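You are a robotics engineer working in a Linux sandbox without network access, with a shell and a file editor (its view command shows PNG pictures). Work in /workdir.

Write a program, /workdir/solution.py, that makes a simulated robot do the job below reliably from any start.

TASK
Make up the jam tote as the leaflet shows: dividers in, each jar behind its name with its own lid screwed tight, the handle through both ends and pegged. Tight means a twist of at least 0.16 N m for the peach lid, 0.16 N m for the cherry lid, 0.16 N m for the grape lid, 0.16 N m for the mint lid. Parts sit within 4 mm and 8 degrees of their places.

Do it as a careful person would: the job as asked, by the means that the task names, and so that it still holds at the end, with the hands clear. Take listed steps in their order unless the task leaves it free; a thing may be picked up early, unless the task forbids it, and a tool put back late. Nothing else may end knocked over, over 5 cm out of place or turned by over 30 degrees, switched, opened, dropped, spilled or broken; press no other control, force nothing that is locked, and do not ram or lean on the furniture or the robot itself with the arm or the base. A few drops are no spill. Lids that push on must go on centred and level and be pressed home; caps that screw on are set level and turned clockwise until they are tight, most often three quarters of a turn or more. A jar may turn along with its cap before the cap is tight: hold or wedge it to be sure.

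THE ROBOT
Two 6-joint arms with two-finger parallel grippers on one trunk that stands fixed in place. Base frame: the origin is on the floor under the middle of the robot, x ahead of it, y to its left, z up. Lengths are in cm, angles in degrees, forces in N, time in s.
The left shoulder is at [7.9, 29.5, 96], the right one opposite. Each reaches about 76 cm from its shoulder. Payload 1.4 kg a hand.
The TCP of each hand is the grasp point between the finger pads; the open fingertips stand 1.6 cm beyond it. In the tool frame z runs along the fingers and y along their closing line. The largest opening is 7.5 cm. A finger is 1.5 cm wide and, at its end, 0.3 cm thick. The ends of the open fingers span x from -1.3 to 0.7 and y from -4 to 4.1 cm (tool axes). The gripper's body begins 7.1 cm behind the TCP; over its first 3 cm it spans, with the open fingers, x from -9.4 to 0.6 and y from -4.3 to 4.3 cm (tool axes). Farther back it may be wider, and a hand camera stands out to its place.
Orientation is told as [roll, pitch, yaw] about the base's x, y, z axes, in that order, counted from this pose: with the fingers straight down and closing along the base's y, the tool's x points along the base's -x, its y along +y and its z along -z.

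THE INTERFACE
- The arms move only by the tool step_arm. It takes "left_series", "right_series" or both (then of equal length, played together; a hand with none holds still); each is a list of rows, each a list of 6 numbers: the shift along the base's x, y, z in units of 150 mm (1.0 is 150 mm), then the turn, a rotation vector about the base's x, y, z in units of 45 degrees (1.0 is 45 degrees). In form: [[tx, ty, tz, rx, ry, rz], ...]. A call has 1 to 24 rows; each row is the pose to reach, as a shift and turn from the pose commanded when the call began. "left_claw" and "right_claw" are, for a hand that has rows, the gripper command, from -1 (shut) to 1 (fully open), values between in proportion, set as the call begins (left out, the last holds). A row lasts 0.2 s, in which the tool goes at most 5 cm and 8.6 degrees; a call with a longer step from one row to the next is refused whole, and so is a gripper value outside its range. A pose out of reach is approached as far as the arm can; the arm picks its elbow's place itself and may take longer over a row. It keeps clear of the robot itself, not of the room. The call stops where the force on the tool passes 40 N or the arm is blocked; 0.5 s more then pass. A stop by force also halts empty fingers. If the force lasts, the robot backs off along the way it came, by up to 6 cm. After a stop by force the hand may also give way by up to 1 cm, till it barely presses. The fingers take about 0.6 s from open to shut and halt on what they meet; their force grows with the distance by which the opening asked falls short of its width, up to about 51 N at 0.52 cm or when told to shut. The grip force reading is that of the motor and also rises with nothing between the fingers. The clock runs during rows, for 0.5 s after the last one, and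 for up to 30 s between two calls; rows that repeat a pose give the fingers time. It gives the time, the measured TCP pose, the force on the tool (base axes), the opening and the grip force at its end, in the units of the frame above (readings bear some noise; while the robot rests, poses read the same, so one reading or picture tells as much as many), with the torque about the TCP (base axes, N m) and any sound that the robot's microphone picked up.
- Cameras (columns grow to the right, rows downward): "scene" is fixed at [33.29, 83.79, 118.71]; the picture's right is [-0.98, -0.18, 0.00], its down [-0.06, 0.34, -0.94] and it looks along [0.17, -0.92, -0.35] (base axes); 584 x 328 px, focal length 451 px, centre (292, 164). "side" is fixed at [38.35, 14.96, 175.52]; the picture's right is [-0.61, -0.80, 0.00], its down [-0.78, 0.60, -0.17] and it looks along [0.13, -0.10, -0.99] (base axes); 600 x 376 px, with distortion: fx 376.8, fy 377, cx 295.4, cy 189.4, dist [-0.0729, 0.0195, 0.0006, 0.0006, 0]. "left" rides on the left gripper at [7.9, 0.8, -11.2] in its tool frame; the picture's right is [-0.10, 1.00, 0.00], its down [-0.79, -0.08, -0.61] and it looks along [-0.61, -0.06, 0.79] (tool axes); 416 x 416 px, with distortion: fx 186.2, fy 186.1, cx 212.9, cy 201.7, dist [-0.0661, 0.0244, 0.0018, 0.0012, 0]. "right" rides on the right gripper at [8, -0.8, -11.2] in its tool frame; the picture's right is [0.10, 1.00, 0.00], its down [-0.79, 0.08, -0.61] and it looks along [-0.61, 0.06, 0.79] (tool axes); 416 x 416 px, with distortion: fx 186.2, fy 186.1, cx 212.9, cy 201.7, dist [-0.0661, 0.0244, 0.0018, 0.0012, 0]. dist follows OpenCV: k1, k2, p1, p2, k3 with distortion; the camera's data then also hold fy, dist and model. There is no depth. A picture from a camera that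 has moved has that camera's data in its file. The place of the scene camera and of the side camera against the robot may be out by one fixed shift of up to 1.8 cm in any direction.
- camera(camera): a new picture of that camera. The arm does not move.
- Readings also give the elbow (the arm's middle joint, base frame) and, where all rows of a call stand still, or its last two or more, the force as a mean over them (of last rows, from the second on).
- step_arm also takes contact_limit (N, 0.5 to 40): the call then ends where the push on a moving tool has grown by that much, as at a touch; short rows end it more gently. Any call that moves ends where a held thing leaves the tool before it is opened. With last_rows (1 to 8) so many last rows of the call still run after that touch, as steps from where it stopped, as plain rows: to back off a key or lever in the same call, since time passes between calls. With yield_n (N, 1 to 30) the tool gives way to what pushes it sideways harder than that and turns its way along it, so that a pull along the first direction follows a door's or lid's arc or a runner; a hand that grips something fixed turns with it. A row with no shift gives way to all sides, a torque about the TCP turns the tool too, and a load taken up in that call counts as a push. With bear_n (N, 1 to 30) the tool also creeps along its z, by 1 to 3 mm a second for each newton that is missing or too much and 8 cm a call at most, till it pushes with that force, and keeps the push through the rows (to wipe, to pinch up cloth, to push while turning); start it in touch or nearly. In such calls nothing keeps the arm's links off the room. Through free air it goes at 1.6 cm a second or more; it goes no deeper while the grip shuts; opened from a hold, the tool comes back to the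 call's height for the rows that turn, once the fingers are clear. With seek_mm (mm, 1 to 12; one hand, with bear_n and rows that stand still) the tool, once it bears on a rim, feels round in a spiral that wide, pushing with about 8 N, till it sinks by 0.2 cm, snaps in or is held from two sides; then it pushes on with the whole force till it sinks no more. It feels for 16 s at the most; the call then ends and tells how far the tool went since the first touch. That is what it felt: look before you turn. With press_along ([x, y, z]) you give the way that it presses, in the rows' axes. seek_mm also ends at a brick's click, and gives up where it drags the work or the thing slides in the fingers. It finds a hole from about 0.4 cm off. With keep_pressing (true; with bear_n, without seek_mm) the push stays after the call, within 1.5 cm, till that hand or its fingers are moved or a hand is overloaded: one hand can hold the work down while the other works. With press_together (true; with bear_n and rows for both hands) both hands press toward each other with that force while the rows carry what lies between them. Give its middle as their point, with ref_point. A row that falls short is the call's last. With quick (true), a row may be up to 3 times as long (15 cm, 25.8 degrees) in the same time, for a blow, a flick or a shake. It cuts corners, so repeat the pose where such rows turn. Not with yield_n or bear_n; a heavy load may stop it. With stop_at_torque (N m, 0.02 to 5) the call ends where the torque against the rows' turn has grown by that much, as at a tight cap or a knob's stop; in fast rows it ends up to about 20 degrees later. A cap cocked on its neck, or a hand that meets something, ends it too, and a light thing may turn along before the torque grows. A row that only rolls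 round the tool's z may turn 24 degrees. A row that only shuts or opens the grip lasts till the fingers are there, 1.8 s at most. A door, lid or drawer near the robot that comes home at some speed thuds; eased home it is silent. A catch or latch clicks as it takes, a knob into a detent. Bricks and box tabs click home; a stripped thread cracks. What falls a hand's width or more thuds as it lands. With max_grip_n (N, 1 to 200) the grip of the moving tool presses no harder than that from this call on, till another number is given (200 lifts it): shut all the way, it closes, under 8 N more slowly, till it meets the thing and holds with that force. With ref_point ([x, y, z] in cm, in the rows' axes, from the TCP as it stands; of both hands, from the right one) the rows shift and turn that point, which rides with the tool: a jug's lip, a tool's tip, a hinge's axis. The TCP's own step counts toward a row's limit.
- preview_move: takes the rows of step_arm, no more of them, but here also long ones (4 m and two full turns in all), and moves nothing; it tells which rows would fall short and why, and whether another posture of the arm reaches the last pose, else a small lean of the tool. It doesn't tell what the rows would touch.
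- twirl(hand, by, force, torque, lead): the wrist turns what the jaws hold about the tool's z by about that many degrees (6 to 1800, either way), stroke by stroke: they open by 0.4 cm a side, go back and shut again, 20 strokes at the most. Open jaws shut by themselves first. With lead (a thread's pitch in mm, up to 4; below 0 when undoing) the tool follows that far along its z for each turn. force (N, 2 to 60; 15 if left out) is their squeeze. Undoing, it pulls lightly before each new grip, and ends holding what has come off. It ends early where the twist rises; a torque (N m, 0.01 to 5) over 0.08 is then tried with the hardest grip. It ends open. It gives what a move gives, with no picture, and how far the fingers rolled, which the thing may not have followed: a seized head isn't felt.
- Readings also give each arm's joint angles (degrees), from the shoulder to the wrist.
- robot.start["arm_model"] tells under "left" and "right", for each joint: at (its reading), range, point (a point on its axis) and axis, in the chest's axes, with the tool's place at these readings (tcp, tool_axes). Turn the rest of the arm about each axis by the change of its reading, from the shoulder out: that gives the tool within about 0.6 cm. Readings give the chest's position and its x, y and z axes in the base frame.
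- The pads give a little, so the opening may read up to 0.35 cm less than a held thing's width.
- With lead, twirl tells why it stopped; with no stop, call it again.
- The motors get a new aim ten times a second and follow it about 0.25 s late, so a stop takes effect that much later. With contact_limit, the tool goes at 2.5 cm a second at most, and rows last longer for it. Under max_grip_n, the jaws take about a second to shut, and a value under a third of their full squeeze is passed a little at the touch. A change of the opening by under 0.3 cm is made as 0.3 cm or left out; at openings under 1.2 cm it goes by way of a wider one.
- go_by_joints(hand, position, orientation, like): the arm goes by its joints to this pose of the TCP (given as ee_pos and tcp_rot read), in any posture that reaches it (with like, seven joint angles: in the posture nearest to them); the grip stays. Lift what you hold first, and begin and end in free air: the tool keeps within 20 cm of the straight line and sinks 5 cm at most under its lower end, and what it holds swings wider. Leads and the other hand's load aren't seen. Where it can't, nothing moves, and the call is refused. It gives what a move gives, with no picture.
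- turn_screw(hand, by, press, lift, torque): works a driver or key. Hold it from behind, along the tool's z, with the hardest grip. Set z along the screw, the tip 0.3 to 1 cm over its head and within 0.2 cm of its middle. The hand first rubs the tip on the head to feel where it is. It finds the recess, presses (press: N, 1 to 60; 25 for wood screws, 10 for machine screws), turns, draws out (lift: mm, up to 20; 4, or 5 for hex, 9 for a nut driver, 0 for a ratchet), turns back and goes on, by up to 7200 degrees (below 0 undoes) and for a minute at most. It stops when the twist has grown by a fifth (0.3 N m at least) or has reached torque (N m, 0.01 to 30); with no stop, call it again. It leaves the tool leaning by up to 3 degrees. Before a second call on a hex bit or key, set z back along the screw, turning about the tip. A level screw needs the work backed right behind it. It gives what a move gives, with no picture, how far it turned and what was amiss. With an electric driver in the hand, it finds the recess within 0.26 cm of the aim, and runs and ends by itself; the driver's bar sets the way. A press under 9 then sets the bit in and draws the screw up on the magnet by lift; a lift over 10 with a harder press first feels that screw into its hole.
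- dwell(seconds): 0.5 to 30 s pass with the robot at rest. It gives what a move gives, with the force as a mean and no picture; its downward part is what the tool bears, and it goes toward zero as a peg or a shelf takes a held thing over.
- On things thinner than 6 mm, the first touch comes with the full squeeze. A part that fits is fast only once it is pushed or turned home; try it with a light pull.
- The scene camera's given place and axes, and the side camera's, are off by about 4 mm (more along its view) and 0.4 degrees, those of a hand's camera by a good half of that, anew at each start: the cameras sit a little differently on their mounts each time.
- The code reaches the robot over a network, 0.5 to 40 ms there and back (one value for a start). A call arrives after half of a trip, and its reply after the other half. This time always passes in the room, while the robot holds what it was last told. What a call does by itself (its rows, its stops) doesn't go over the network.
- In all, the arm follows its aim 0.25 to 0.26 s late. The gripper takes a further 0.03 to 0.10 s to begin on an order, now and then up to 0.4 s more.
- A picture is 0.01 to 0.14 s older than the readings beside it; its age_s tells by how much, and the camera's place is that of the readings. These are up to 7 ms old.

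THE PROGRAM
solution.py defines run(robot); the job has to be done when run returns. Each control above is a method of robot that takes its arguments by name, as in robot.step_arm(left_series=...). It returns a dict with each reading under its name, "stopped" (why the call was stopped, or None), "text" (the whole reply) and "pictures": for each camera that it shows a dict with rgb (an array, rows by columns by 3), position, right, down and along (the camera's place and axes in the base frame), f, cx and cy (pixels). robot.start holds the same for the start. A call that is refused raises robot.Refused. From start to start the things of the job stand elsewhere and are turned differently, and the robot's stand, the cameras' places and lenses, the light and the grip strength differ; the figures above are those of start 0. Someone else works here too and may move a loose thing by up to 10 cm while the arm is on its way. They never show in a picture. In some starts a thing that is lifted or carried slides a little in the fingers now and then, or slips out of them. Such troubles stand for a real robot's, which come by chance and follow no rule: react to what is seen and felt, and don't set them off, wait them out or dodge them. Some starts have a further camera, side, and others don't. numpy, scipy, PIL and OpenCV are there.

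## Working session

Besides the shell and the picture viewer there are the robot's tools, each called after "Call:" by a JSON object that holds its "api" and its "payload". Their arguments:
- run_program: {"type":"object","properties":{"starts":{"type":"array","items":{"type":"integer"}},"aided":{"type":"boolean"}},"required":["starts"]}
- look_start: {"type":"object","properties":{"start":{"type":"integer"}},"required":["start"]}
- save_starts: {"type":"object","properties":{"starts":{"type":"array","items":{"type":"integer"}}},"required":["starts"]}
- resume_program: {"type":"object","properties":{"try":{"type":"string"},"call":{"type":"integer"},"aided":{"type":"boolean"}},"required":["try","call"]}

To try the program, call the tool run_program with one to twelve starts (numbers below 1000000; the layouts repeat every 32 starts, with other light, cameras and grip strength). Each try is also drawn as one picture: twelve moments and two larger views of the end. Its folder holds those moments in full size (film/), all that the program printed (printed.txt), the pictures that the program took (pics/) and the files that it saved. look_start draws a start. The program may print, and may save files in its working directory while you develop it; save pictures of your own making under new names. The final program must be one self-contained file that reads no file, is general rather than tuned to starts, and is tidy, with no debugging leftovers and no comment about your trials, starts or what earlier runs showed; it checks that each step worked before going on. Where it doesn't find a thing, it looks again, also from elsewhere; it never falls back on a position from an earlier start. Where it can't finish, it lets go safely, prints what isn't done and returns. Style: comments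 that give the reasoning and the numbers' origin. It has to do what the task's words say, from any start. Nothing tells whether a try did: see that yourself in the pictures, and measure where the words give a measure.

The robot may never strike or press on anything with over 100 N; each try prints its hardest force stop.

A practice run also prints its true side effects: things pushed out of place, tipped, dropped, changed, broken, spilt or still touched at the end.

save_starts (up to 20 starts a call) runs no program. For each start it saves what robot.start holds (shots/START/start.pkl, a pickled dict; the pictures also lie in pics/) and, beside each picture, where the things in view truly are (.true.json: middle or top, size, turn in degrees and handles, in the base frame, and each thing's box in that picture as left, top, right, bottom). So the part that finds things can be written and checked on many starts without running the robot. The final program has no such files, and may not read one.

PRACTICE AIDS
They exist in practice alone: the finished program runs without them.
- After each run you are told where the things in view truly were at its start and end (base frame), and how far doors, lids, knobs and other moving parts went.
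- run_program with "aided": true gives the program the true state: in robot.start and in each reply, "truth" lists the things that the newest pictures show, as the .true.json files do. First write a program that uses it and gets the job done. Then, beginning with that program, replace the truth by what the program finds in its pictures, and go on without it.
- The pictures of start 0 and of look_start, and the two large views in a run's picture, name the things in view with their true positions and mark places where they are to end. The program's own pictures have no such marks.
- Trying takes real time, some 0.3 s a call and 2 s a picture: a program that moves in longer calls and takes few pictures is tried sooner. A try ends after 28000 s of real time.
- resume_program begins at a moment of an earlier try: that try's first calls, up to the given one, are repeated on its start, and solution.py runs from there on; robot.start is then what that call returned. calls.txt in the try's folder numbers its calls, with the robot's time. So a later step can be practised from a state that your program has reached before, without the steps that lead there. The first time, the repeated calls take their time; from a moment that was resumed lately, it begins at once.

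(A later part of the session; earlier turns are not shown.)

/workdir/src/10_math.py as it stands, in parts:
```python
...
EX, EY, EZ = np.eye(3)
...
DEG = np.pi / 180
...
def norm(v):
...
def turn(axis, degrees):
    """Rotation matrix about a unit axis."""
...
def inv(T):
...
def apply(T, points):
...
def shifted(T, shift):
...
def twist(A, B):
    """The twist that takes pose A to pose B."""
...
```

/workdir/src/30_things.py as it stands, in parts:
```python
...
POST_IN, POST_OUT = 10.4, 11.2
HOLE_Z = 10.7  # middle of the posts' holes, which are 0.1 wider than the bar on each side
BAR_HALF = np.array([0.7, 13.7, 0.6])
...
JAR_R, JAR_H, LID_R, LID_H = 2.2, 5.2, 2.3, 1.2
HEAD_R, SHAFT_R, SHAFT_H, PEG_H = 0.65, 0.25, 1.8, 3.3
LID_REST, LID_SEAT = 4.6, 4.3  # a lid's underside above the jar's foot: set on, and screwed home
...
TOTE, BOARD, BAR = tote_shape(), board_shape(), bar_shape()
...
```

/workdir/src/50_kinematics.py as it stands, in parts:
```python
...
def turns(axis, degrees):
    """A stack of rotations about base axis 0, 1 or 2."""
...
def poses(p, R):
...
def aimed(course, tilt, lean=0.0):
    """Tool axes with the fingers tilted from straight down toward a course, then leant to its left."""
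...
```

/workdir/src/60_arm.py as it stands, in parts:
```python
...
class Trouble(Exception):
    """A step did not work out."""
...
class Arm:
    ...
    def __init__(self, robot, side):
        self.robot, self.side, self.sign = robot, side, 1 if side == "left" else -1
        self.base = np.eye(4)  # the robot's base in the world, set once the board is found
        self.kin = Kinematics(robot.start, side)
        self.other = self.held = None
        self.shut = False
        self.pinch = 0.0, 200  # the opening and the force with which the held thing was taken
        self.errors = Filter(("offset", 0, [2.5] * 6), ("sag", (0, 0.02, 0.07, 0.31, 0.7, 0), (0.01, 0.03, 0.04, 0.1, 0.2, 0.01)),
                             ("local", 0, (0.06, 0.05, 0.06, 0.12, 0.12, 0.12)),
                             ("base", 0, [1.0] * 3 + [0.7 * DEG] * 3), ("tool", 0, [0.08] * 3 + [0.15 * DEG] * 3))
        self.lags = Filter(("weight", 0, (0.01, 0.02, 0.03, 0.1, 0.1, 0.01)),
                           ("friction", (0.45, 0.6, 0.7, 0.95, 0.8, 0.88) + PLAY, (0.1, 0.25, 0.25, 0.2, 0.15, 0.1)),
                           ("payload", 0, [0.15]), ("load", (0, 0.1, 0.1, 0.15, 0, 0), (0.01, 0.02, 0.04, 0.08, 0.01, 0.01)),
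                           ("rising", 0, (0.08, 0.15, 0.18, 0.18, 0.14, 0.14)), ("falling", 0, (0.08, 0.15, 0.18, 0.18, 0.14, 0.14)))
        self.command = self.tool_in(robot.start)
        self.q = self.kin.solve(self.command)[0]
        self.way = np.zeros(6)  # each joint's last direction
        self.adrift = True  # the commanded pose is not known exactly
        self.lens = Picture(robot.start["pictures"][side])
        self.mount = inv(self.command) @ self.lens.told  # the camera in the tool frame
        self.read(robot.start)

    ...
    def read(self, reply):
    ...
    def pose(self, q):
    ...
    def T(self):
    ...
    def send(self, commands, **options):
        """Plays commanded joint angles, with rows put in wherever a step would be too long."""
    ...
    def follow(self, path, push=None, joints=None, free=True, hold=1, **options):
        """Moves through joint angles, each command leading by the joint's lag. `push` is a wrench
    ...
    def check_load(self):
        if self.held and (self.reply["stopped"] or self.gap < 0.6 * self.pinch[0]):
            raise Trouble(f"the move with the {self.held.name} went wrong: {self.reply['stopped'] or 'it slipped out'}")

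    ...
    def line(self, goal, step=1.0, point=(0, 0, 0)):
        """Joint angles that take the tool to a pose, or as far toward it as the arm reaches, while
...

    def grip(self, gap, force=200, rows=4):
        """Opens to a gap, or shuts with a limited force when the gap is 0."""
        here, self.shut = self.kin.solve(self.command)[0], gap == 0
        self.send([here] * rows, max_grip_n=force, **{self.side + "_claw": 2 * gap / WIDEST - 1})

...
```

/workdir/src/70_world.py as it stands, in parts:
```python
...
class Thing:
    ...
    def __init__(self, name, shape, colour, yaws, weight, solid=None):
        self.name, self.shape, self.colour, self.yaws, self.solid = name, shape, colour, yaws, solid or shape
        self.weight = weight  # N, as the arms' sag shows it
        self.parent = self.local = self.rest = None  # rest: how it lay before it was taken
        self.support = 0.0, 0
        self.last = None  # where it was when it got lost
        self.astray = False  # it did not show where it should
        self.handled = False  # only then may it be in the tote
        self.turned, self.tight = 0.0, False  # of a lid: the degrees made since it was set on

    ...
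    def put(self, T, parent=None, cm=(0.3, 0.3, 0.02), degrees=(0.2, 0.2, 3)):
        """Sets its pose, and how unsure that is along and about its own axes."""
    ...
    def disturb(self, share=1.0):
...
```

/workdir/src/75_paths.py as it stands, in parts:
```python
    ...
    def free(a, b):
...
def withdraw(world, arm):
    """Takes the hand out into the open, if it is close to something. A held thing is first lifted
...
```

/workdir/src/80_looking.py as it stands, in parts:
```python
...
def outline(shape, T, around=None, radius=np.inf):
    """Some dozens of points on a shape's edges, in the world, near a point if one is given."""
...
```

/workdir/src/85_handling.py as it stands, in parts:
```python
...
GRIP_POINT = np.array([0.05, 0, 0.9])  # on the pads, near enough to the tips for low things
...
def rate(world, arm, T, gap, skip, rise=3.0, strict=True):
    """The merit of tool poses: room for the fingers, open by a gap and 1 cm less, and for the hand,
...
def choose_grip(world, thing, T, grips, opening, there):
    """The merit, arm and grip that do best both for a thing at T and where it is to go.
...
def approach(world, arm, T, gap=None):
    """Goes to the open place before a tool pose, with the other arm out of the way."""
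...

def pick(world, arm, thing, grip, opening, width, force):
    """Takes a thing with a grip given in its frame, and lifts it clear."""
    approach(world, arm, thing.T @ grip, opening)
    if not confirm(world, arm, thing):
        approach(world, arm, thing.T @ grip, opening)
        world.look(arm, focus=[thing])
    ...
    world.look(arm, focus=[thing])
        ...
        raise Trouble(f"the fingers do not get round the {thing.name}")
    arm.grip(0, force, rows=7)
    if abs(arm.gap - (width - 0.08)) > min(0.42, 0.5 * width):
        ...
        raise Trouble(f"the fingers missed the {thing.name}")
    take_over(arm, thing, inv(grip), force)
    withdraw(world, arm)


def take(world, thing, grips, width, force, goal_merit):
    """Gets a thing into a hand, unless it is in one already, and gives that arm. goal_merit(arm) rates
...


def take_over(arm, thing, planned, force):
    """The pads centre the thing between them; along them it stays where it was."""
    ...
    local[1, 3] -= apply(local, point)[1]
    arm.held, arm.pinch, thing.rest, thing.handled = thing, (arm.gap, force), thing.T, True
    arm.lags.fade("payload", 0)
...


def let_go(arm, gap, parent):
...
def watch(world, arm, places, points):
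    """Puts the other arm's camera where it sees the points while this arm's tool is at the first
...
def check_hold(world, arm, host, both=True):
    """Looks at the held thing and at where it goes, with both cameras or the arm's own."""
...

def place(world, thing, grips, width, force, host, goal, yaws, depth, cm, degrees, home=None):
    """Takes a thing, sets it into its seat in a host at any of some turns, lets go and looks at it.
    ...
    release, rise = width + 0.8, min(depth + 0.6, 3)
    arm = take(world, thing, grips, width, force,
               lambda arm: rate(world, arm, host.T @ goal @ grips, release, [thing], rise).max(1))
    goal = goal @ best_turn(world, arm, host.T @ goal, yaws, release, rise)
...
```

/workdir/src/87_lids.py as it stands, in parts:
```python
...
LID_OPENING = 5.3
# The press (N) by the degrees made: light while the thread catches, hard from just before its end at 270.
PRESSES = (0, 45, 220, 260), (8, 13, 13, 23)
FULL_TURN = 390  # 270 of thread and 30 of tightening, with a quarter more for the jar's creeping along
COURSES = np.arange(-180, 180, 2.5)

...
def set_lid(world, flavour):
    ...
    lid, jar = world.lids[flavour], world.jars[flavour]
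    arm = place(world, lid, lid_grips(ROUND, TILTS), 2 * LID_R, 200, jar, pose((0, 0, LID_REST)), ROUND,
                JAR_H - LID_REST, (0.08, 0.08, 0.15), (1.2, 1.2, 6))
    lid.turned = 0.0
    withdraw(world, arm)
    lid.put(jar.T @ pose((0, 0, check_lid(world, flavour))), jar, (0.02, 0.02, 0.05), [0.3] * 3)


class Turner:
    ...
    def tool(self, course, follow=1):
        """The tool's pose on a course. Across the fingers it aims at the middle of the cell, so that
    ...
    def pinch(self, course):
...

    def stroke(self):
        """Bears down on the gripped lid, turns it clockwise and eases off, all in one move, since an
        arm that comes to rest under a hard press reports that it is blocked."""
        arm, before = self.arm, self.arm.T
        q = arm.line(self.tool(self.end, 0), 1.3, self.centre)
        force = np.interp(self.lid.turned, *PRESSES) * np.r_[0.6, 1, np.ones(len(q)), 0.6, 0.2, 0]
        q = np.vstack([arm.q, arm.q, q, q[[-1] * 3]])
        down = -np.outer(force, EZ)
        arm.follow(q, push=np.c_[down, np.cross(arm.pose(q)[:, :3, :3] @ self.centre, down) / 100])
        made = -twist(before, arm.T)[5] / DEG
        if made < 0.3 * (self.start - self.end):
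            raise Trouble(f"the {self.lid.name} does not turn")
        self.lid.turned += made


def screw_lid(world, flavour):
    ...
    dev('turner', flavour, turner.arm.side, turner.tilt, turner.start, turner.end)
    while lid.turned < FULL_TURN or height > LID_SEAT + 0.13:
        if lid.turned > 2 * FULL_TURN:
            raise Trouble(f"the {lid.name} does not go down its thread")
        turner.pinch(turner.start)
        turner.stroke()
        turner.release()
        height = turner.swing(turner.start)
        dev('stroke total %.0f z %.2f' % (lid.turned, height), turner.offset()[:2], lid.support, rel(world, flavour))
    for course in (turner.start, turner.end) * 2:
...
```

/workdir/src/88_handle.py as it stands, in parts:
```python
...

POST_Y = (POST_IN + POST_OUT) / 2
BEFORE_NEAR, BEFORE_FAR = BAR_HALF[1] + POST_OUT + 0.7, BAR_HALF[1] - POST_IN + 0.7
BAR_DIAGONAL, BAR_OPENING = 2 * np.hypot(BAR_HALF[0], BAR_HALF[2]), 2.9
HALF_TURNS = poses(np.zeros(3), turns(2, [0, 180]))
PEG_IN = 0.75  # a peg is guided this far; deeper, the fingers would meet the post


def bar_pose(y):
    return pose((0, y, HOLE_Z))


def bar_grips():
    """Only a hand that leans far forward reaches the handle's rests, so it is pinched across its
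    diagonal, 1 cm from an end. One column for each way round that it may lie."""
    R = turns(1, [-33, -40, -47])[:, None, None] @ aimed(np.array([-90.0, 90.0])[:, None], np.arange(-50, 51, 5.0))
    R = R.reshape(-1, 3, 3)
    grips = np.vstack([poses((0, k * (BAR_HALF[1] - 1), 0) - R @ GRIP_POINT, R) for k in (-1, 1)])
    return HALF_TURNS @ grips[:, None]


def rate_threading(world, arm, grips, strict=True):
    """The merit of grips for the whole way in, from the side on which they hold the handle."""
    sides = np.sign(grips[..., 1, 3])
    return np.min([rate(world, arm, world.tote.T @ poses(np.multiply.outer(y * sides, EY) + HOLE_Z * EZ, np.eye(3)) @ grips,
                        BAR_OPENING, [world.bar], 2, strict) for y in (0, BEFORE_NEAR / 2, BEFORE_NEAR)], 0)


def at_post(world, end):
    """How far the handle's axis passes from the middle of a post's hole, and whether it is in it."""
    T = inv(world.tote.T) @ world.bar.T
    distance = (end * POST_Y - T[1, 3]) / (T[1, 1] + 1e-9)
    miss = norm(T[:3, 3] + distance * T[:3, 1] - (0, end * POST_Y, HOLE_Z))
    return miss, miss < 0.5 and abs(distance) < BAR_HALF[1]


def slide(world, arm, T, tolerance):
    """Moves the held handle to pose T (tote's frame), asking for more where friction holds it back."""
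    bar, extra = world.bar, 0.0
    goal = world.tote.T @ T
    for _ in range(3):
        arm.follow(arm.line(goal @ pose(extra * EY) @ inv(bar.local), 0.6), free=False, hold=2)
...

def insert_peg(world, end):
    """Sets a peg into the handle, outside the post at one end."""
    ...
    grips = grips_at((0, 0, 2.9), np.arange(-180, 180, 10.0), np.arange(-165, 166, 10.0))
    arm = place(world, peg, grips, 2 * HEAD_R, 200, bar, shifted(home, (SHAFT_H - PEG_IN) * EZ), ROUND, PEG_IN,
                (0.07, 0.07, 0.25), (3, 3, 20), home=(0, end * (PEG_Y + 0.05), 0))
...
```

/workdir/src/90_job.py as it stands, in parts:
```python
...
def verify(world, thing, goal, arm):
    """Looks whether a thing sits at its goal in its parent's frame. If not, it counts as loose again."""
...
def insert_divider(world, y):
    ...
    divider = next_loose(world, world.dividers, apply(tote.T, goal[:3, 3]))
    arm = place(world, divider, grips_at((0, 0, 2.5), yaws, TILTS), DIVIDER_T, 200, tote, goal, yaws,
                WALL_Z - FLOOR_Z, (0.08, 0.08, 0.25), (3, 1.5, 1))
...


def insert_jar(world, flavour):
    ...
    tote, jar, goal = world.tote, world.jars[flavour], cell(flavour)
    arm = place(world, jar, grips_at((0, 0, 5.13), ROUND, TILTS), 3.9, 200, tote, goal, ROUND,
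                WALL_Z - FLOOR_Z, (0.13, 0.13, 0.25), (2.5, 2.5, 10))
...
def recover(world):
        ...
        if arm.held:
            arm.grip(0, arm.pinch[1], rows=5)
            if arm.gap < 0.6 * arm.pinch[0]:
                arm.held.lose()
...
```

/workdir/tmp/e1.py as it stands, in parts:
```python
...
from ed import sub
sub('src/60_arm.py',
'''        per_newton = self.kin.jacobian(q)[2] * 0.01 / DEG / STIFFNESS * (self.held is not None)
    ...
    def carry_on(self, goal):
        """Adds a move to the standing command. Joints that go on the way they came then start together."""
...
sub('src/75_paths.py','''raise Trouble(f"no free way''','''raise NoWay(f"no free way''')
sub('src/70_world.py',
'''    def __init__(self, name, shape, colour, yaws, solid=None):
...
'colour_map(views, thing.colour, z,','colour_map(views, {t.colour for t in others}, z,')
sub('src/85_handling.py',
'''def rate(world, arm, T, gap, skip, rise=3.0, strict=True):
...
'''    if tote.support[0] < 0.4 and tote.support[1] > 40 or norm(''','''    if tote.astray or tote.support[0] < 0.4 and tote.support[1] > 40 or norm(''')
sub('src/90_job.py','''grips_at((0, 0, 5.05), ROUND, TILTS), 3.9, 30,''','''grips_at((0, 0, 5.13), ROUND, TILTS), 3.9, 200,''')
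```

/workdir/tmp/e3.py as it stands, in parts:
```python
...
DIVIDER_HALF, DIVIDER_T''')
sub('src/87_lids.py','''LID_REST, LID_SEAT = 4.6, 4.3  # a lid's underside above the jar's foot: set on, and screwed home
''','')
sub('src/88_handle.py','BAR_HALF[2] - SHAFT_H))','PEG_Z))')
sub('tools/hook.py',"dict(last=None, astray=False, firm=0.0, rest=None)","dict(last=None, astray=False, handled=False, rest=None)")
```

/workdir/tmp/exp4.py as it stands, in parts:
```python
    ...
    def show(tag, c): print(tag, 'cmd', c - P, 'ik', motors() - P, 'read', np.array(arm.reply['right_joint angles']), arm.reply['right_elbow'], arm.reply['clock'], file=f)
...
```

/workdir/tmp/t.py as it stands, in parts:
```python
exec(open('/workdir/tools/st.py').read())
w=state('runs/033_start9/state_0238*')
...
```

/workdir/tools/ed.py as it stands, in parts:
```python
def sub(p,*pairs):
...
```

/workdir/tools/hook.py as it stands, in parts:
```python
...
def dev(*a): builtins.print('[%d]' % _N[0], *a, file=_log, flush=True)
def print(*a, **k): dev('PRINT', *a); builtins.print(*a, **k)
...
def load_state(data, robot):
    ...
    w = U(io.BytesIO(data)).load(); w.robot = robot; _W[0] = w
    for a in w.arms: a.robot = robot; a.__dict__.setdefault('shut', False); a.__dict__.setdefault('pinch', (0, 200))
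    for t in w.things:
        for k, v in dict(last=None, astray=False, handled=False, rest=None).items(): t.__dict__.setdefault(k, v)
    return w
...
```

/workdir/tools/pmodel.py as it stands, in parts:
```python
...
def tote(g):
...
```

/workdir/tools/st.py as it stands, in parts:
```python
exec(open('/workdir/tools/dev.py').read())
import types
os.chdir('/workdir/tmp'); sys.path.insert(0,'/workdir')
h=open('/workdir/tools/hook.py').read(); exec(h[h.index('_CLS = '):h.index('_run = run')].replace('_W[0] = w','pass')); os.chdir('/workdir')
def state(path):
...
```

```bash
cd /workdir && cat > tmp/e2.py <<'EOF'
import sys; sys.path.insert(0,'/workdir/tools')
from ed import sub
# --- the grip force is always the full one
sub('src/60_arm.py',
 'self.pinch = 0.0, 200  # the opening and the force with which the held thing was taken', 'self.pinch = 0.0  # the opening at which the held thing was taken',
 'self.gap < 0.6 * self.pinch[0]', 'self.gap < 0.6 * self.pinch',
 '''    def grip(self, gap, force=200, rows=4):
        """Opens to a gap, or shuts with a limited force when the gap is 0."""''', '''    def grip(self, gap, rows=4):
        """Opens to a gap, or shuts fully when it is 0."""''',
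 'self.send([here] * rows, max_grip_n=force, **{', 'self.send([here] * rows, max_grip_n=200, **{')
sub('src/85_handling.py',
 'def pick(world, arm, thing, grip, opening, width, force):', 'def pick(world, arm, thing, grip, opening, width):',
 'arm.grip(0, force, rows=7)', 'arm.grip(0, rows=7)',
 'take_over(arm, thing, inv(grip), force)', 'take_over(arm, thing, inv(grip))',
 'def take(world, thing, grips, width, force, goal_merit):', 'def take(world, thing, grips, width, goal_merit):',
 '        pick(world, arm, thing, grip, opening, width, force)\n        put_down', '        pick(world, arm, thing, grip, opening, width)\n        put_down',
 '    pick(world, arm, thing, grip, opening, width, force)\n    return arm', '    pick(world, arm, thing, grip, opening, width)\n    return arm',
 'def take_over(arm, thing, planned, force):', 'def take_over(arm, thing, planned):',
 'thing, (arm.gap, force), thing.T, True', 'thing, arm.gap, thing.T, True',
 'def place(world, thing, grips, width, force, host,', 'def place(world, thing, grips, width, host,',
 'arm = take(world, thing, grips, width, force,\n', 'arm = take(world, thing, grips, width,\n')
sub('src/90_job.py',
 'DIVIDER_T, 200, tote', 'DIVIDER_T, tote', '3.9, 200, tote', '3.9, tote',
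 'arm.grip(0, arm.pinch[1], rows=5)', 'arm.grip(0, rows=5)', 'arm.pinch[0]', 'arm.pinch')
sub('src/88_handle.py', '2 * HEAD_R, 200, bar', '2 * HEAD_R, bar')
sub('src/70_world.py', 'self.turned, self.tight = 0.0, False  # of a lid: the degrees made since it was set on',
 'self.turned = self.tightened = 0.0  # of a lid: the degrees made down its thread, and beyond\n        self.tight = False')
# --- lids
sub('src/87_lids.py',
 '2 * LID_R, 200, jar', '2 * LID_R, jar',
 '    lid.turned = 0.0\n', '    lid.turned = lid.tightened = 0.0\n',
 '''# The press (N) by the degrees made: light while the thread catches, hard from just before its end at 270.
PRESSES = (0, 45, 220, 260), (8, 13, 13, 23)
FULL_TURN = 390  # 270 of thread and 30 of tightening, with a quarter more for the jar's creeping along
''', '''CATCH_TURN, CATCH_PRESS = 45, 8  # degrees and N: lightly while the thread catches
RUN_TURN, RUN_PRESS = 340, 14  # 270 of thread, and a quarter more for the jar's creeping along
TIGHT_TURN, TIGHT_PRESS = 36, 23  # the twist grows by 0.011 N m a degree
''',
 '''    def stroke(self):
        """Bears down on the gripped lid, turns it clockwise and eases off, all in one move, since an
        arm that comes to rest under a hard press reports that it is blocked."""
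        arm, before = self.arm, self.arm.T
        q = arm.line(self.tool(self.end, 0), 1.3, self.centre)
        force = np.interp(self.lid.turned, *PRESSES) * np.r_[0.6, 1, np.ones(len(q)), 0.6, 0.2, 0]
        q = np.vstack([arm.q, arm.q, q, q[[-1] * 3]])
        down = -np.outer(force, EZ)
        arm.follow(q, push=np.c_[down, np.cross(arm.pose(q)[:, :3, :3] @ self.centre, down) / 100])
        made = -twist(before, arm.T)[5] / DEG
        if made < 0.3 * (self.start - self.end):
            raise Trouble(f"the {self.lid.name} does not turn")
        self.lid.turned += made
''', '''    def stroke(self, press, most=90):
        """Bears down on the gripped lid, turns it clockwise and eases off, all in one brisk move, since
        an arm that lingers under a hard press is stopped as blocked. Gives the degrees made."""
        arm, before = self.arm, self.arm.T
        q = arm.line(self.tool(max(self.end, self.start - most), 0), 1.7, self.centre)
        down = -np.outer(press * np.r_[0.55, np.ones(len(q)), 0.5, 0], EZ)
        q = np.vstack([arm.q, q, q[[-1, -1]]])
        arm.follow(q, push=np.c_[down, np.cross(arm.pose(q)[:, :3, :3] @ self.centre, down) / 100], quick=True)
        made = -twist(before, arm.T)[5] / DEG
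        if made < 3:
            raise Trouble(f"the {self.lid.name} does not turn")
        return made
''',
 '''    while lid.turned < FULL_TURN or height > LID_SEAT + 0.13:
        if lid.turned > 2 * FULL_TURN:
            raise Trouble(f"the {lid.name} does not go down its thread")
        turner.pinch(turner.start)
        turner.stroke()
''', '''    while lid.tightened < TIGHT_TURN:
        if lid.turned > 2 * RUN_TURN:
            raise Trouble(f"the {lid.name} does not go down its thread")
        turner.pinch(turner.start)
        if lid.turned < RUN_TURN or height > LID_SEAT + 0.13:
            lid.turned += turner.stroke(CATCH_PRESS if lid.turned < CATCH_TURN else RUN_PRESS)
        else:
            lid.tightened += turner.stroke(TIGHT_PRESS, 22)
''',
 "dev('stroke total %.0f z %.2f' % (lid.turned, height)", "dev('stroke total %.0f + %.0f z %.2f' % (lid.turned, lid.tightened, height)")
sub('tools/hook.py', "a.__dict__.setdefault('pinch', (0, 200))", "a.pinch = a.pinch[0] if isinstance(getattr(a, 'pinch', 0), tuple) else getattr(a, 'pinch', 0)",
 "dict(last=None, astray=False, handled=False, rest=None)", "dict(last=None, astray=False, handled=False, rest=None, weight=0.3, tightened=0.0)")
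EOF
python3 tmp/e2.py && cat tools/dev.py | head -30 && cat > tmp/t1.py <<'EOF'
exec(open('/workdir/tools/st.py').read())
for s in (0,1,2,3,4,5,6,7,8,9,11,14):
    w=state(f'/workdir/runs/032_start{s}/state_*end.pkl')
    for a in w.arms: a.held=None
    w.bar.put(pose((11.5,-4,1.8)),None); w.tote.put(np.eye(4) if w.tote.local is None else w.tote.T)
    for p in w.pegs: p.local=None; p.parent=None
    out=[]
    for lean in (-33,-37,-41,-45):
        R = turns(1, [lean])[:, None, None] @ aimed(np.array([-90.0, 90.0])[:, None], np.arange(-50, 51, 5.0)); R = R.reshape(-1, 3, 3)
        grips = np.vstack([poses((0, k * (BAR_HALF[1] - 1), 0) - R @ GRIP_POINT, R) for k in (-1, 1)]); grips=HALF_TURNS @ grips[:, None]
        best=[]
        for dx in (0,2):
            m,arm,g=choose_grip(w,w.bar,shifted(w.bar.T,(dx,0,0)),grips,BAR_OPENING,{a:rate_threading(w,a,grips).max(1) for a in w.arms})
            best.append('%.1f%s'%(m,arm.side[0] if arm else '-'))
        out.append((lean,*best))
    print(s, inv(w.left.base)[:3,3].round(1), w.tote.T[:2,3].round(1), out)
EOF
OMP_NUM_THREADS=1 python3 tmp/t1.py
```

```text
import pickle, sys, os, json, time
import glob
for f in sorted(glob.glob('/workdir/src/*.py')): exec(compile(open(f).read(),f,'exec'))
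np.set_printoptions(suppress=True,linewidth=200,precision=2)
def rpy2R(r): return Rotation.from_euler('xyz',r,degrees=True).as_matrix()@FINGERS_DOWN
def tool(o,h): return pose(o[h+'_ee_pos'],rpy2R(o[h+'_tcp_rot']))
def draw(pic,cam,scene,scale=3,crop=None,match=None,k=0):
    im=cv2.resize(pic.rgb.astype(np.uint8),None,fx=scale,fy=scale,interpolation=cv2.INTER_CUBIC)
    if match is None:
        e=Edges(pic,cam,scene,range(len(scene)),2.0,0.4); px=e.pixels; hit=np.ones(len(px))
    else:
        match.linearise(); n=np.cumsum([0]+[len(e.owner) for e in match.edges]); px=match.edges[k].pixels; hit=match.hit[n[k]:n[k+1]]
    for p,h in zip(px,hit):
        cv2.circle(im,tuple(np.round(((p+.5)*scale-.5)*4).astype(int)),3,(0,255,0) if h>.4 else (255,0,255),-1,cv2.LINE_AA,2)
    if crop: im=im[crop[1]*scale:crop[3]*scale,crop[0]*scale:crop[2]*scale]
    return im
def grid(ims,cols,out='/workdir/tmp/a.png'):
    h=max(i.shape[0] for i in ims); w=max(i.shape[1] for i in ims)
    W=np.zeros((h*((len(ims)+cols-1)//cols),w*cols,3),np.uint8)
    for i,m in enumerate(ims): W[(i//cols)*h:(i//cols)*h+m.shape[0],(i%cols)*w:(i%cols)*w+m.shape[1]]=m
    cv2.imwrite(out,W[...,::-1])
def shots(run):
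    L=pickle.load(open(f'/workdir/runs/{run}/log.pkl','rb'))
    return L[0][2],[(a['camera'],Picture(o['pictures'][a['camera']]),a['last'],a) for n,a,o in L if n=='camera']
0 [56.2  5.6 74.8] [-1.7 -0.4] [(-33, '4.9r', '4.2r'), (-37, '5.1r', '4.7r'), (-41, '5.0r', '4.9r'), (-45, '4.9r', '5.1r')]
1 [56.2 -4.8 74.8] [-0.   0.1] [(-33, '4.5r', '3.3r'), (-37, '4.2r', '4.4r'), (-41, '3.8r', '4.8r'), (-45, '3.3r', '4.9r')]
2 [56.2 -4.  74.8] [1.2 3.2] [(-33, '4.9r', '4.1r'), (-37, '5.2r', '4.6r'), (-41, '5.2r', '4.9r'), (-45, '4.9r', '4.9r')]
3 [56.2  6.4 74.8] [ 0.1 -0.1] [(-33, '4.6r', '3.6r'), (-37, '4.7r', '4.2r'), (-41, '4.7r', '4.5r'), (-45, '4.6r', '4.5r')]
4 [56.2 -3.2 74.8] [0.  2.3] [(-33, '4.6r', '4.4r'), (-37, '4.7r', '4.7r'), (-41, '4.8r', '4.8r'), (-45, '4.9r', '5.0r')]
5 [57.  -4.  74.8] [ 0. -0.] [(-33, '4.7r', '4.3r'), (-37, '4.2r', '4.9r'), (-41, '3.7r', '4.9r'), (-45, '3.0r', '4.9r')]
6 [56.2 -3.2 74.8] [0.1 1.9] [(-33, '4.6r', '4.2r'), (-37, '4.8r', '4.5r'), (-41, '4.9r', '4.8r'), (-45, '5.0r', '5.0r')]
7 [55.4 -4.  74.8] [ 0. -0.] [(-33, '4.5r', '3.3r'), (-37, '4.2r', '4.4r'), (-41, '3.8r', '4.8r'), (-45, '3.2r', '4.9r')]
8 [56.2 -4.8 74.8] [-0. -0.] [(-33, '4.7r', '3.7r'), (-37, '4.4r', '4.6r'), (-41, '4.0r', '5.0r'), (-45, '3.4r', '5.0r')]
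9 [55.4 -4.8 74.8] [ 0. -0.] [(-33, '4.5r', '3.4r'), (-37, '3.9r', '4.4r'), (-41, '4.0r', '4.6r'), (-45, '3.9r', '4.7r')]
11 [56.2 -4.  74.8] [-0. -0.] [(-33, '4.7r', '4.4r'), (-37, '4.2r', '4.9r'), (-41, '3.7r', '4.9r'), (-45, '3.0r', '4.9r')]
14 [56.2 -0.  74.8] [ 0. -0.] [(-33, '4.1r', '2.9r'), (-37, '4.4r', '3.9r'), (-41, '4.4r', '4.1r'), (-45, '4.4r', '4.2r')]
```

```bash
cd /workdir && cat > tmp/e3.py <<'EOF'
s=open('/workdir/src/88_handle.py').read()
a=s.index('POST_Y = '); b=s.index('def insert_peg')
new='''POST_Y = (POST_IN + POST_OUT) / 2
NEAR_FACE, FAR_FACE = BAR_HALF[1] + POST_OUT, BAR_HALF[1] - POST_IN  # where the tip meets a post
BAR_DIAGONAL, BAR_OPENING = 2 * np.hypot(BAR_HALF[0], BAR_HALF[2]), 2.9
HALF_TURNS = poses(np.zeros(3), turns(2, [0, 180]))
PEG_IN = 0.75  # a peg is guided this far; deeper, the fingers would meet the post


def bar_pose(y):
    return pose((0, y, HOLE_Z))


def bar_grips():
    """Only a hand that leans far forward reaches the handle's rests, so it is pinched 1 cm from an end
    across its diagonal: exactly, or it would roll. One column for each way round that it may lie."""
    lean = np.arctan2(BAR_HALF[2], BAR_HALF[0]) / DEG
    R = (turn(EY, -lean) @ aimed(np.array([-90.0, 90.0])[:, None], np.arange(-50, 51, 5.0))).reshape(-1, 3, 3)
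    grips = np.vstack([poses((0, k * (BAR_HALF[1] - 1), 0) - R @ GRIP_POINT, R) for k in (-1, 1)])
    return HALF_TURNS @ grips[:, None]


def rate_threading(world, arm, grips, strict=True):
    """The merit of grips for the whole way in, from the side on which they hold the handle."""
    sides = np.sign(grips[..., 1, 3])
    return np.min([rate(world, arm, world.tote.T @ poses(np.multiply.outer(y * sides, EY) + HOLE_Z * EZ, np.eye(3)) @ grips,
                        BAR_OPENING, [world.bar], 2, strict) for y in np.linspace(0, NEAR_FACE + 1.5, 3)], 0)


def at_post(world, end):
    """How far the handle's axis passes from the middle of a post's hole, and whether it is in it."""
    T = inv(world.tote.T) @ world.bar.T
    distance = (end * POST_Y - T[1, 3]) / (T[1, 1] + 1e-9)
    miss = norm(T[:3, 3] + distance * T[:3, 1] - (0, end * POST_Y, HOLE_Z))
    return miss, miss < 0.5 and abs(distance) < BAR_HALF[1] - 0.1


class Threader:
    """A hand that holds the handle by one end and pushes it in from that side. The tote slides at
    about 4 N, so no move asks for much more than the way that is known to be free."""

    def __init__(self, world):
        self.world, self.bar, self.tote, grips = world, world.bar, world.tote, bar_grips()
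        self.arm = take(world, self.bar, grips, BAR_DIAGONAL, lambda arm: rate_threading(world, arm, grips).max(1))
        entered = at_post(world, 1)[1] or at_post(world, -1)[1]
        self.flip = HALF_TURNS[int(self.bar.T[:3, 1] @ self.tote.T[:3, 1] < 0) if entered else
                               rate_threading(world, self.arm, HALF_TURNS @ inv(self.bar.local), False).argmax()]
        self.side = np.sign((self.flip @ inv(self.bar.local))[1, 3])
        self.watched = None
        self.bias = np.zeros(6)  # by how much the joints have ended short of their aims
        if not entered:
            approach(world, self.arm, self.tool(NEAR_FACE + 1.5))

    @property
    def left(self):
        """The way that the handle still has to go."""
        return self.side * apply(inv(self.tote.T), self.bar.T[:3, 3])[1]

    def tool(self, left):
        return self.tote.T @ bar_pose(self.side * left) @ self.flip @ inv(self.bar.local)

    def look(self, end):
        """Looks at the handle, with the other hand's camera at the post at one end."""
        if self.watched != end:
            ways = [NEAR_FACE + 1.5, NEAR_FACE - 4] if end == self.side else [FAR_FACE, 0, 10, 20]
            hole = apply(self.tote.T, (0, end * POST_Y, HOLE_Z))
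            parts = (TOTE, self.tote.T), (BAR, self.tool(ways[0]) @ self.bar.local)
            watch(self.world, self.arm, [*map(self.tool, ways), self.arm.T], np.vstack([outline(*p, hole, 2.7) for p in parts]))
            self.watched = end
        self.tote.disturb(0.5)
        check_hold(self.world, self.arm, self.tote)

    def move(self, left):
        """Slides the handle to a place on its way. Gives by how much each joint ends short."""
        path = self.arm.line(self.tool(left), 0.6)
        self.arm.follow(path + self.bias, free=False, hold=2)
        return path[-1] - self.arm.q

    def line_up(self, face):
        """Brings the tip to 3 mm before a post from straight behind, so that it will go straight on."""
        for _ in range(3):
            self.move(face + 1.6)
            before = self.arm.q
            short = self.move(face + 0.3)
            self.bias = np.clip(self.bias + 0.6 * short, -0.7, 0.7)
            if at_post(self.world, self.side if face == NEAR_FACE else -self.side)[0] < 0.17:
                break

    def nudge(self, way):
        """Carries on along the handle by a short way."""
        self.arm.carry_on(shifted(self.arm.T, -self.side * way * self.tote.T[:3, 1]))

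    def advance(self, left):
        """Slides on in steps short enough to notice a jam, and eases off at one."""
        for aim in np.linspace(self.left, left, int((self.left - left) / 3.5) + 2)[1:]:
            self.move(aim)
            if self.left > aim + 1.0:
                self.move(self.left + 0.5)
                return False
        return True


def thread_bar(world):
    """Puts the handle through both posts. Each move is chosen from what the last pictures show."""
    bar, tote, threader = world.bar, world.tote, Threader(world)
    arm, side = threader.arm, threader.side
    lined_up, jams = False, 0
    for _ in range(36):
        threader.look(side if threader.left > NEAR_FACE - 3 else -side)
        (near, in_near), (far, in_far), left = at_post(world, side), at_post(world, -side), threader.left
        dev('bar', side, 'near %.2f far %.2f y %.2f' % (near, far, left), twist(threader.tool(left) @ bar.local, bar.T) * _TW, arm.gap, arm.force, threader.bias)
        face, miss = (FAR_FACE, far) if in_near else (NEAR_FACE, near)
        if arm.gap < BAR_DIAGONAL - 0.3 or jams > 3:
            raise Trouble("the handle has rolled in the fingers or jams")
        if in_near and in_far:
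            if abs(left) < 0.1:
                break
            if left > 0.8:
                jams += not threader.advance(0)
            else:
                threader.nudge(left)
        elif in_near and left > face + 2.5:
            jams += not threader.advance(max(left - (3.4 if left > NEAR_FACE - 3 else 6.8), face + 1.6))
        elif lined_up and miss < 0.25 and abs(left - face) < 0.9:
            threader.nudge(left - face + 0.9)
            lined_up = False
        else:
            threader.line_up(face)
            lined_up = True
    if not (at_post(world, 1)[1] and at_post(world, -1)[1]):
        raise Trouble("the handle does not go through the posts")
    let_go(arm, BAR_OPENING, tote)
    bar.put(tote.T @ pose((0, bar.local[1, 3], HOLE_Z - 0.1)), tote, (0.06, 0.2, 0.04), (0.2, 1.5, 0.3))
    withdraw(world, arm)
    verify(world, bar, bar_pose(0), arm)


'''
open('/workdir/src/88_handle.py','w').write((s[:a]+new+s[b:]).replace("            before = self.arm.q\n            short = self.move(face + 0.3)\n            self.bias = np.clip(self.bias + 0.6 * short, -0.7, 0.7)\n","            self.bias = np.clip(self.bias + 0.6 * self.move(face + 0.3), -0.7, 0.7)\n"))
EOF
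python3 tmp/e3.py && grep -n "BEFORE_" src/*.py; sed -n 1,106p src/10_math.py | grep -n "^def \|^[A-Z]"; cat runs/033_start0/calls.txt | sed -n 1,6p; ls runs/033_start0/*.pkl runs/033_start3/*.pkl
```

```text
12:EX, EY, EZ = np.eye(3)
13:FINGERS_DOWN = np.diag([-1.0, 1.0, -1.0])  # the tool's axes at roll = pitch = yaw = 0
14:DEG = np.pi / 180
17:def unit(v):
22:def norm(v):
26:def turn(axis, degrees):
36:def exp_rot(v):
40:def log_rot(R):
48:def pose(p=(0, 0, 0), R=None):
56:def inv(T):
60:def apply(T, points):
64:def shifted(T, shift):
68:def about(point, R):
73:def twist(A, B):
78:def twisted(T, x):
82:def square(R):
88:def angle(a, b):
92:def heading(v):
96:def wrap(degrees, period=360):
100:def align(a, b):
105:def flat(x, y, yaw=0.0, z=0.0):
1 1.3 s go_by_joints
2 3.6 s step_arm
3 3.6 s camera
4 4.3 s go_by_joints
5 6.5 s step_arm
6 6.5 s camera
runs/033_start0/state_0036_put-the-left-divider-in.pkl
runs/033_start0/state_0065_put-the-right-divider-in.pkl
runs/033_start0/state_0095_put-the-peach-jar-behind-its-name.pkl
runs/033_start0/state_0130_put-the-mint-jar-behind-its-name.pkl
runs/033_start0/state_0156_put-the-grape-jar-behind-its-name.pkl
runs/033_start0/state_0179_put-the-cherry-jar-behind-its-name.pkl
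runs/033_start0/state_0208_set-the-peach-lid-on.pkl
runs/033_start0/state_0348_screw-the-peach-lid-tight.pkl
runs/033_start0/state_0375_set-the-mint-lid-on.pkl
runs/033_start0/state_0512_screw-the-mint-lid-tight.pkl
runs/033_start0/state_0539_set-the-grape-lid-on.pkl
runs/033_start0/state_0610_screw-the-grape-lid-tight.pkl
runs/033_start0/state_0646_set-the-cherry-lid-on.pkl
runs/033_start0/state_0724_screw-the-cherry-lid-tight.pkl
runs/033_start0/state_0980_end.pkl
runs/033_start3/state_0036_put-the-left-divider-in.pkl
runs/033_start3/state_0062_put-the-right-divider-in.pkl
runs/033_start3/state_0090_put-the-peach-jar-behind-its-name.pkl
runs/033_start3/state_0120_put-the-mint-jar-behind-its-name.pkl
runs/033_start3/state_0142_put-the-grape-jar-behind-its-name.pkl
runs/033_start3/state_0164_put-the-cherry-jar-behind-its-name.pkl
runs/033_start3/state_0196_set-the-peach-lid-on.pkl
runs/033_start3/state_0328_screw-the-peach-lid-tight.pkl
runs/033_start3/state_0356_set-the-mint-lid-on.pkl
runs/033_start3/state_0547_end.pkl
```

```bash
cd /workdir && cat src/40_vision.py
```

```text
# ---------------------------------------------------------------- seeing
# The joint readings are degrees off, so each picture is matched against the edges of the model.
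# That gives the true pose of the hand and of the things in view, relative to each other.


GAMMA = 2.2  # pictures are blurred in linear light, so edges are located there


class Picture:
    def __init__(self, data):
        self.rgb = np.ascontiguousarray(data["rgb"][..., :3], np.float32)
        self.focal = np.array([data["f"], data.get("fy", data["f"])], float)
        self.centre = np.array([data["cx"], data["cy"]], float) - 0.5  # whole numbers at pixel centres
        self.dist = np.array(data.get("dist", np.zeros(5)), float)
        self.size = np.array(self.rgb.shape[1::-1])
        self.told = pose(data["position"], square(np.array([data["right"], data["down"], data["along"]]).T))

    def project(self, points):
        """Pixels of points in the camera's frame; far outside the picture for points out of view."""
        seen = points[..., 2] > 0.5
        xy = points[..., :2] / np.where(seen, points[..., 2], 1)[..., None]
        x, y = xy[..., 0], xy[..., 1]
        r2 = x * x + y * y
        k1, k2, p1, p2, k3 = self.dist
        gain = 1 + r2 * (k1 + r2 * (k2 + r2 * k3))
        bent = np.stack([x * gain + 2 * p1 * x * y + p2 * (r2 + 2 * x * x),
                         y * gain + p1 * (r2 + 2 * y * y) + 2 * p2 * x * y], -1)
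        return np.where((seen & (r2 < 3))[..., None], bent * self.focal + self.centre, -1e4)

    def rays(self, pixels):
        K = np.array([[self.focal[0], 0, self.centre[0]], [0, self.focal[1], self.centre[1]], [0, 0, 1]])
        xy = cv2.undistortPoints(np.asarray(pixels, float).reshape(-1, 1, 2), K, self.dist)[:, 0]
        return unit(np.c_[xy, np.ones(len(xy))])

    def inside(self, pixels, border=3):
        return ((pixels > border) & (pixels < self.size - 1 - border)).all(-1)

    def colours(self, pixels):
        """Interpolated colours at a two-dimensional array of pixels."""
        return cv2.remap(self.rgb, pixels.astype(np.float32), None, cv2.INTER_LINEAR,
                         borderMode=cv2.BORDER_REPLICATE)


def chroma(rgb):
    logs = np.log(rgb + 12)  # the offset keeps grain in dark places from reading as colour
    return logs[..., [0, 2]] - logs[..., 1:2]


def likeness(seen, wanted):
    """0 to 1: how well a chroma fits a material's, which glare may pale and shade may deepen."""
    size = (wanted * wanted).sum(-1) + 1e-6
    scale = np.clip((seen * wanted).sum(-1) / size, 0.4, 1.6)
    miss = ((seen - scale[..., None] * wanted) ** 2).sum(-1)
    return np.exp(-0.5 * miss / (0.085 + 0.17 * scale * np.sqrt(size)) ** 2)


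def cast(scene, camera, rays):
    """First hits of rays (camera frame) among (shape, pose) pairs: distance, material, normal, owner."""
    far, owner = np.full(len(rays), np.inf), np.full(len(rays), -1)
    material, normal = np.full(len(rays), UNKNOWN), np.zeros((len(rays), 3))
    for i, (shape, T) in enumerate(scene):
        local = inv(T) @ camera
        f, m, n = shape.cast(local[:3, 3], rays @ local[:3, :3].T)
        k = f < far
        far[k], material[k], normal[k], owner[k] = f[k], m[k], n[k] @ T[:3, :3].T, i
    return far, material, normal, owner


class Edges:
    """Samples of the model's edges that a camera should see, with the materials on both sides."""

    def __init__(self, picture, camera, scene, wanted, spacing, clean):
        parts = []
        for i in wanted:
            shape, T = scene[i]
            local = inv(camera) @ T
            points, tangents = shape.edges(inv(local)[:3, 3])
            seen = apply(local, points)
            pixels = picture.project(seen)
            k = np.flatnonzero(picture.inside(pixels))
            step = picture.project(seen[k] + EDGE_STEP * tangents[k] @ local[:3, :3].T) - pixels[k]
            length = np.minimum(np.linalg.norm(step, axis=1), spacing)
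            keep = (np.diff(np.r_[0, np.cumsum(length) // spacing]) > 0) & (length > 0.1)
            k, along = k[keep], unit(step[keep])
            parts.append((np.full(len(k), i), k, points[k], seen[k], pixels[k], along))
        self.owner, self.index, self.local, seen, self.pixels, along = map(np.concatenate, zip(*parts))
        self.across = along[:, ::-1] * [-1, 1]
        self.sides = np.zeros((len(seen), 2), int)
        if not len(seen):
            return
        # An edge counts if nothing hides it, the surfaces on its two sides differ, and each of
        # them is at least `clean` pixels wide, so that blur does not merge it with the next edge.
        offsets = np.array([-clean, -0.35, 0.35, clean])
        probes = self.pixels[None] + offsets[:, None, None] * self.across[None]
        far, material, normal, owner = (a.reshape(4, len(seen), *a.shape[1:])
                                        for a in cast(scene, camera, picture.rays(probes)))
        depth = np.linalg.norm(seen, axis=1)
        slack = 0.25 + 0.012 * depth
        bend = lambda a, b: np.linalg.norm(normal[a] - normal[b], axis=1)
        far = np.minimum(far, 1e3)
        visible = far[1:3].min(0) > depth - slack
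        own = ((owner[1:3] == self.owner) & (far[1:3] < depth + 2 * slack)).any(0)
        differ = (material[1] != material[2]) | (bend(1, 2) > 0.5) | (np.abs(far[1] - far[2]) > 4 * slack)
        wide = ((material[0] == material[1]) & (material[3] == material[2])
                & (bend(0, 1) < 0.8) & (bend(2, 3) < 0.8))
        self.sides = material[1:3].T
        self.keep(visible & own & differ & wide)

    def keep(self, mask):
        for name in ("owner", "index", "local", "pixels", "across", "sides"):
            setattr(self, name, getattr(self, name)[mask])

    def scan(self, picture, reach):
        """Looks across each edge. Gives the offsets (px), the contrast there and a 0 to 1 score
        for how much the picture at each offset looks like that edge."""
        t = np.arange(-2 * reach - 4, 2 * reach + 5) / 2
        line = self.pixels[:, None] + t[None, :, None] * self.across[:, None]
        along = self.across[:, None, ::-1] * [1, -1]
        profile = sum(picture.colours(line + s * along) for s in (-1.2, 0, 1.2)) / 3
        contrast = np.linalg.norm(profile[:, 6:-2] - profile[:, 2:-6], axis=2)
        score = contrast ** 2 / (contrast ** 2 + (12 + 0.12 * profile[:, 4:-4].mean(2)) ** 2)
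        light = profile ** GAMMA
        contrast = np.linalg.norm(light[:, 6:-2] - light[:, 2:-6], axis=2)
        tint = chroma(profile)
        for side, seen in zip(self.sides.T, (tint[:, :-8], tint[:, 8:])):
            like = likeness(seen, CHROMA[side][:, None])
            like[side == UNKNOWN] = 0.7
            score *= 0.2 + 0.8 * like
        return t[4:-4], contrast, score * picture.inside(line[:, 4:-4], 1)


class Free:
    """An unknown pose: a correction about `point`, with prior twists `spread` (6 x n, one sigma)."""

    def __init__(self, point, spread):
        self.point, self.spread = np.array(point, float), np.array(spread, float)
        self.z = np.zeros(self.spread.shape[1])
        self.cov = self.spread @ self.spread.T

    def motion(self):
        x = self.spread @ self.z
        return shifted(about(self.point, exp_rot(x[3:])), x[:3])

    def sigma(self, point, directions):
        """The uncertainty that is left at a point, along the worst of the given directions."""
        J = np.array([np.r_[d, np.cross(point - self.point, d)] for d in directions])
        return float(np.sqrt(np.linalg.eigvalsh(J @ self.cov @ J.T).max()))


class Placed:
    """A shape or a picture at a guessed pose, moved by a chain of unknowns (the outermost first)."""

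    def __init__(self, what, guess, chain=(), name=None, measure=True):
        self.what, self.guess, self.chain, self.name, self.measure = what, guess, tuple(chain), name, measure

    @property
    def T(self):
        T = self.guess
        for free in reversed(self.chain):
            T = free.motion() @ T
        return T


class Match:
    """Fits unknown poses so that the model's edges fall on those in the pictures.
    views is a list of (placed picture, list of placed shapes)."""

    def __init__(self, views):
        self.views = views
        self.free = list({id(f): f for camera, scene in views for p in [camera] + scene for f in p.chain}.values())
        ends = np.cumsum([len(f.z) for f in self.free])
        self.slot = {id(f): slice(end - len(f.z), end) for f, end in zip(self.free, ends)}
        self.rng = np.random.default_rng(0)

    @property
    def z(self):
        return np.concatenate([f.z for f in self.free])

    @z.setter
    def z(self, value):
        for f in self.free:
            f.z = value[self.slot[id(f)]].copy()

    def predict(self, spacing, clean):
        self.edges = [Edges(camera.what, camera.T, [(p.what, p.T) for p in scene],
                            [i for i, p in enumerate(scene) if p.measure], spacing, clean)
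                      for camera, scene in self.views]

    def linearise(self):
        """Moves the samples to the present poses; gives their shift across the edge per unknown."""
        rows = []
        for (camera, scene), edges in zip(self.views, self.edges):
            world = np.zeros((len(edges.owner), 3))
            for i in np.unique(edges.owner):
                world[edges.owner == i] = apply(scene[i].T, edges.local[edges.owner == i])
            eye = camera.T
            seen = apply(inv(eye), world)
            edges.pixels = camera.what.project(seen)
            slope = np.stack([((camera.what.project(seen + 0.01 * e) - edges.pixels) * edges.across).sum(1)
                              for e in np.eye(3)], 1) / 0.01 @ eye[:3, :3].T
            slope[~camera.what.inside(edges.pixels, -30)] = 0
            J = np.zeros((len(world), len(self.z)))
            for f in self.free:
                sign = np.array([f in p.chain for p in scene], float)[edges.owner] - (f in camera.chain)
                lever = world - apply(f.motion(), f.point)
                J[:, self.slot[id(f)]] = sign[:, None] * np.c_[slope, np.cross(lever, slope)] @ f.spread
            rows.append(J)
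        return np.vstack(rows)

    def scan(self, reach):
        scans = [e.scan(camera.what, reach) for (camera, _), e in zip(self.views, self.edges) if len(e.owner)]
        return scans[0][0], np.vstack([s[1] for s in scans]), np.vstack([s[2] for s in scans])

    def search(self, only=None, scale=1.0):
        """Coarse step: tries thousands of poses from the prior against the scanned edges and
        narrows down on the best. With `only`, just those unknowns are varied."""
        self.predict(5, 1.0)
        J = self.linearise()
        vary = np.zeros(J.shape[1], bool)
        for f in only or self.free:
            vary[self.slot[id(f)]] = True
        moves = np.abs(J[:, vary]).sum(1) > 0
        if moves.sum() < 6:
            return
        J = J[moves][:, vary]
        spread = scale * np.percentile(np.linalg.norm(J, axis=1), 75)
        reach = int(np.clip(3 * spread, 6, 45))
        score = self.scan(reach)[2][moves].astype(np.float32)
        rows, start = np.arange(len(J)) * score.shape[1], self.z[vary]
        tries = self.rng.normal(size=(2500, vary.sum())) * scale
        tries[0] = 0
        for blur in np.geomspace(max(0.3 * spread, 1.2), 1.0, 6):
            wide = cv2.dilate(score, np.ones((1, 2 * int(blur) + 1), np.uint8))
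            wide = cv2.GaussianBlur(wide, (0, 1), 1.5 * blur, borderType=cv2.BORDER_CONSTANT).ravel()
            at = np.clip(np.rint(2 * (tries @ J.T + reach)), 0, score.shape[1] - 1).astype(int)
            merit = wide[at + rows].sum(1) - 0.25 * ((start + tries) ** 2).sum(1)
            best = tries[np.argsort(-merit)[:40]]
            jitter = self.rng.normal(size=(1200, 40)) @ (best - best.mean(0)) / np.sqrt(40)
            tries = np.vstack([best, best[self.rng.integers(0, 40, 1200)] + 0.5 * jitter])
        z = self.z
        z[vary] += best[0]
        self.z = z

    def refine(self, widths=(3.0, 2.0, 1.2, 0.8, 0.8)):
        """Fine step: Gauss-Newton on the sub-pixel offsets of the nearest fitting edges."""
        for i, width in enumerate(widths):
            if i in (0, 2):
                self.predict(3, 1.8)
            J = self.linearise()
            self.offset = self.weight = self.hit = np.zeros(len(J))
            if len(J) < 3:
                return self
            t, contrast, score = self.scan(int(2.5 * width) + 2)
            left, mid, right = contrast[:, :-2], contrast[:, 1:-1], contrast[:, 2:]
            peaks = (mid >= left) & (mid > right)
            pick = (peaks * score[:, 1:-1] * np.exp(-0.5 * (t[1:-1] / (1.3 * width)) ** 2)).argmax(1)
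            at = np.arange(len(J)), pick
            curve = np.minimum(left[at] - 2 * mid[at] + right[at], -1e-6)
            self.offset = t[1:-1][pick] + np.clip(0.25 * (left[at] - right[at]) / curve, -0.25, 0.25)
            quality = score[:, 1:-1][at] * peaks[at]
            z, step = self.z, np.zeros(J.shape[1])
            for _ in range(4):
                # Samples count as 0.7 px each, thrice their scatter, since neighbours err alike.
                self.weight = quality / (1 + ((self.offset - J @ step) / (0.6 * width)) ** 2) ** 2 / 0.7 ** 2
                H = (J.T * self.weight) @ J + np.eye(len(z))
                step = np.linalg.solve(H, J.T @ (self.weight * self.offset) - z)
            self.z = z + step
            self.offset = self.offset - J @ step
            self.hit = np.minimum(quality / 0.3, 1) * np.exp(-0.5 * (self.offset / 0.7) ** 2)
        cov = np.linalg.inv(H)
        for f in self.free:
            f.cov = f.spread @ cov[self.slot[id(f)], self.slot[id(f)]] @ f.spread.T
        self.cov = cov
        return self

    def support(self, name=None, view=None):
        """The share of a thing's expected edge samples that were found, and their number."""
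        chosen = np.concatenate([np.array([(name is None or p.name == name) and view in (None, k)
                                           for p in scene], bool)[edges.owner]
                                 for k, ((_, scene), edges) in enumerate(zip(self.views, self.edges))])
        return (float(self.hit[chosen].mean()) if chosen.any() else 0.0), int(chosen.sum())
```

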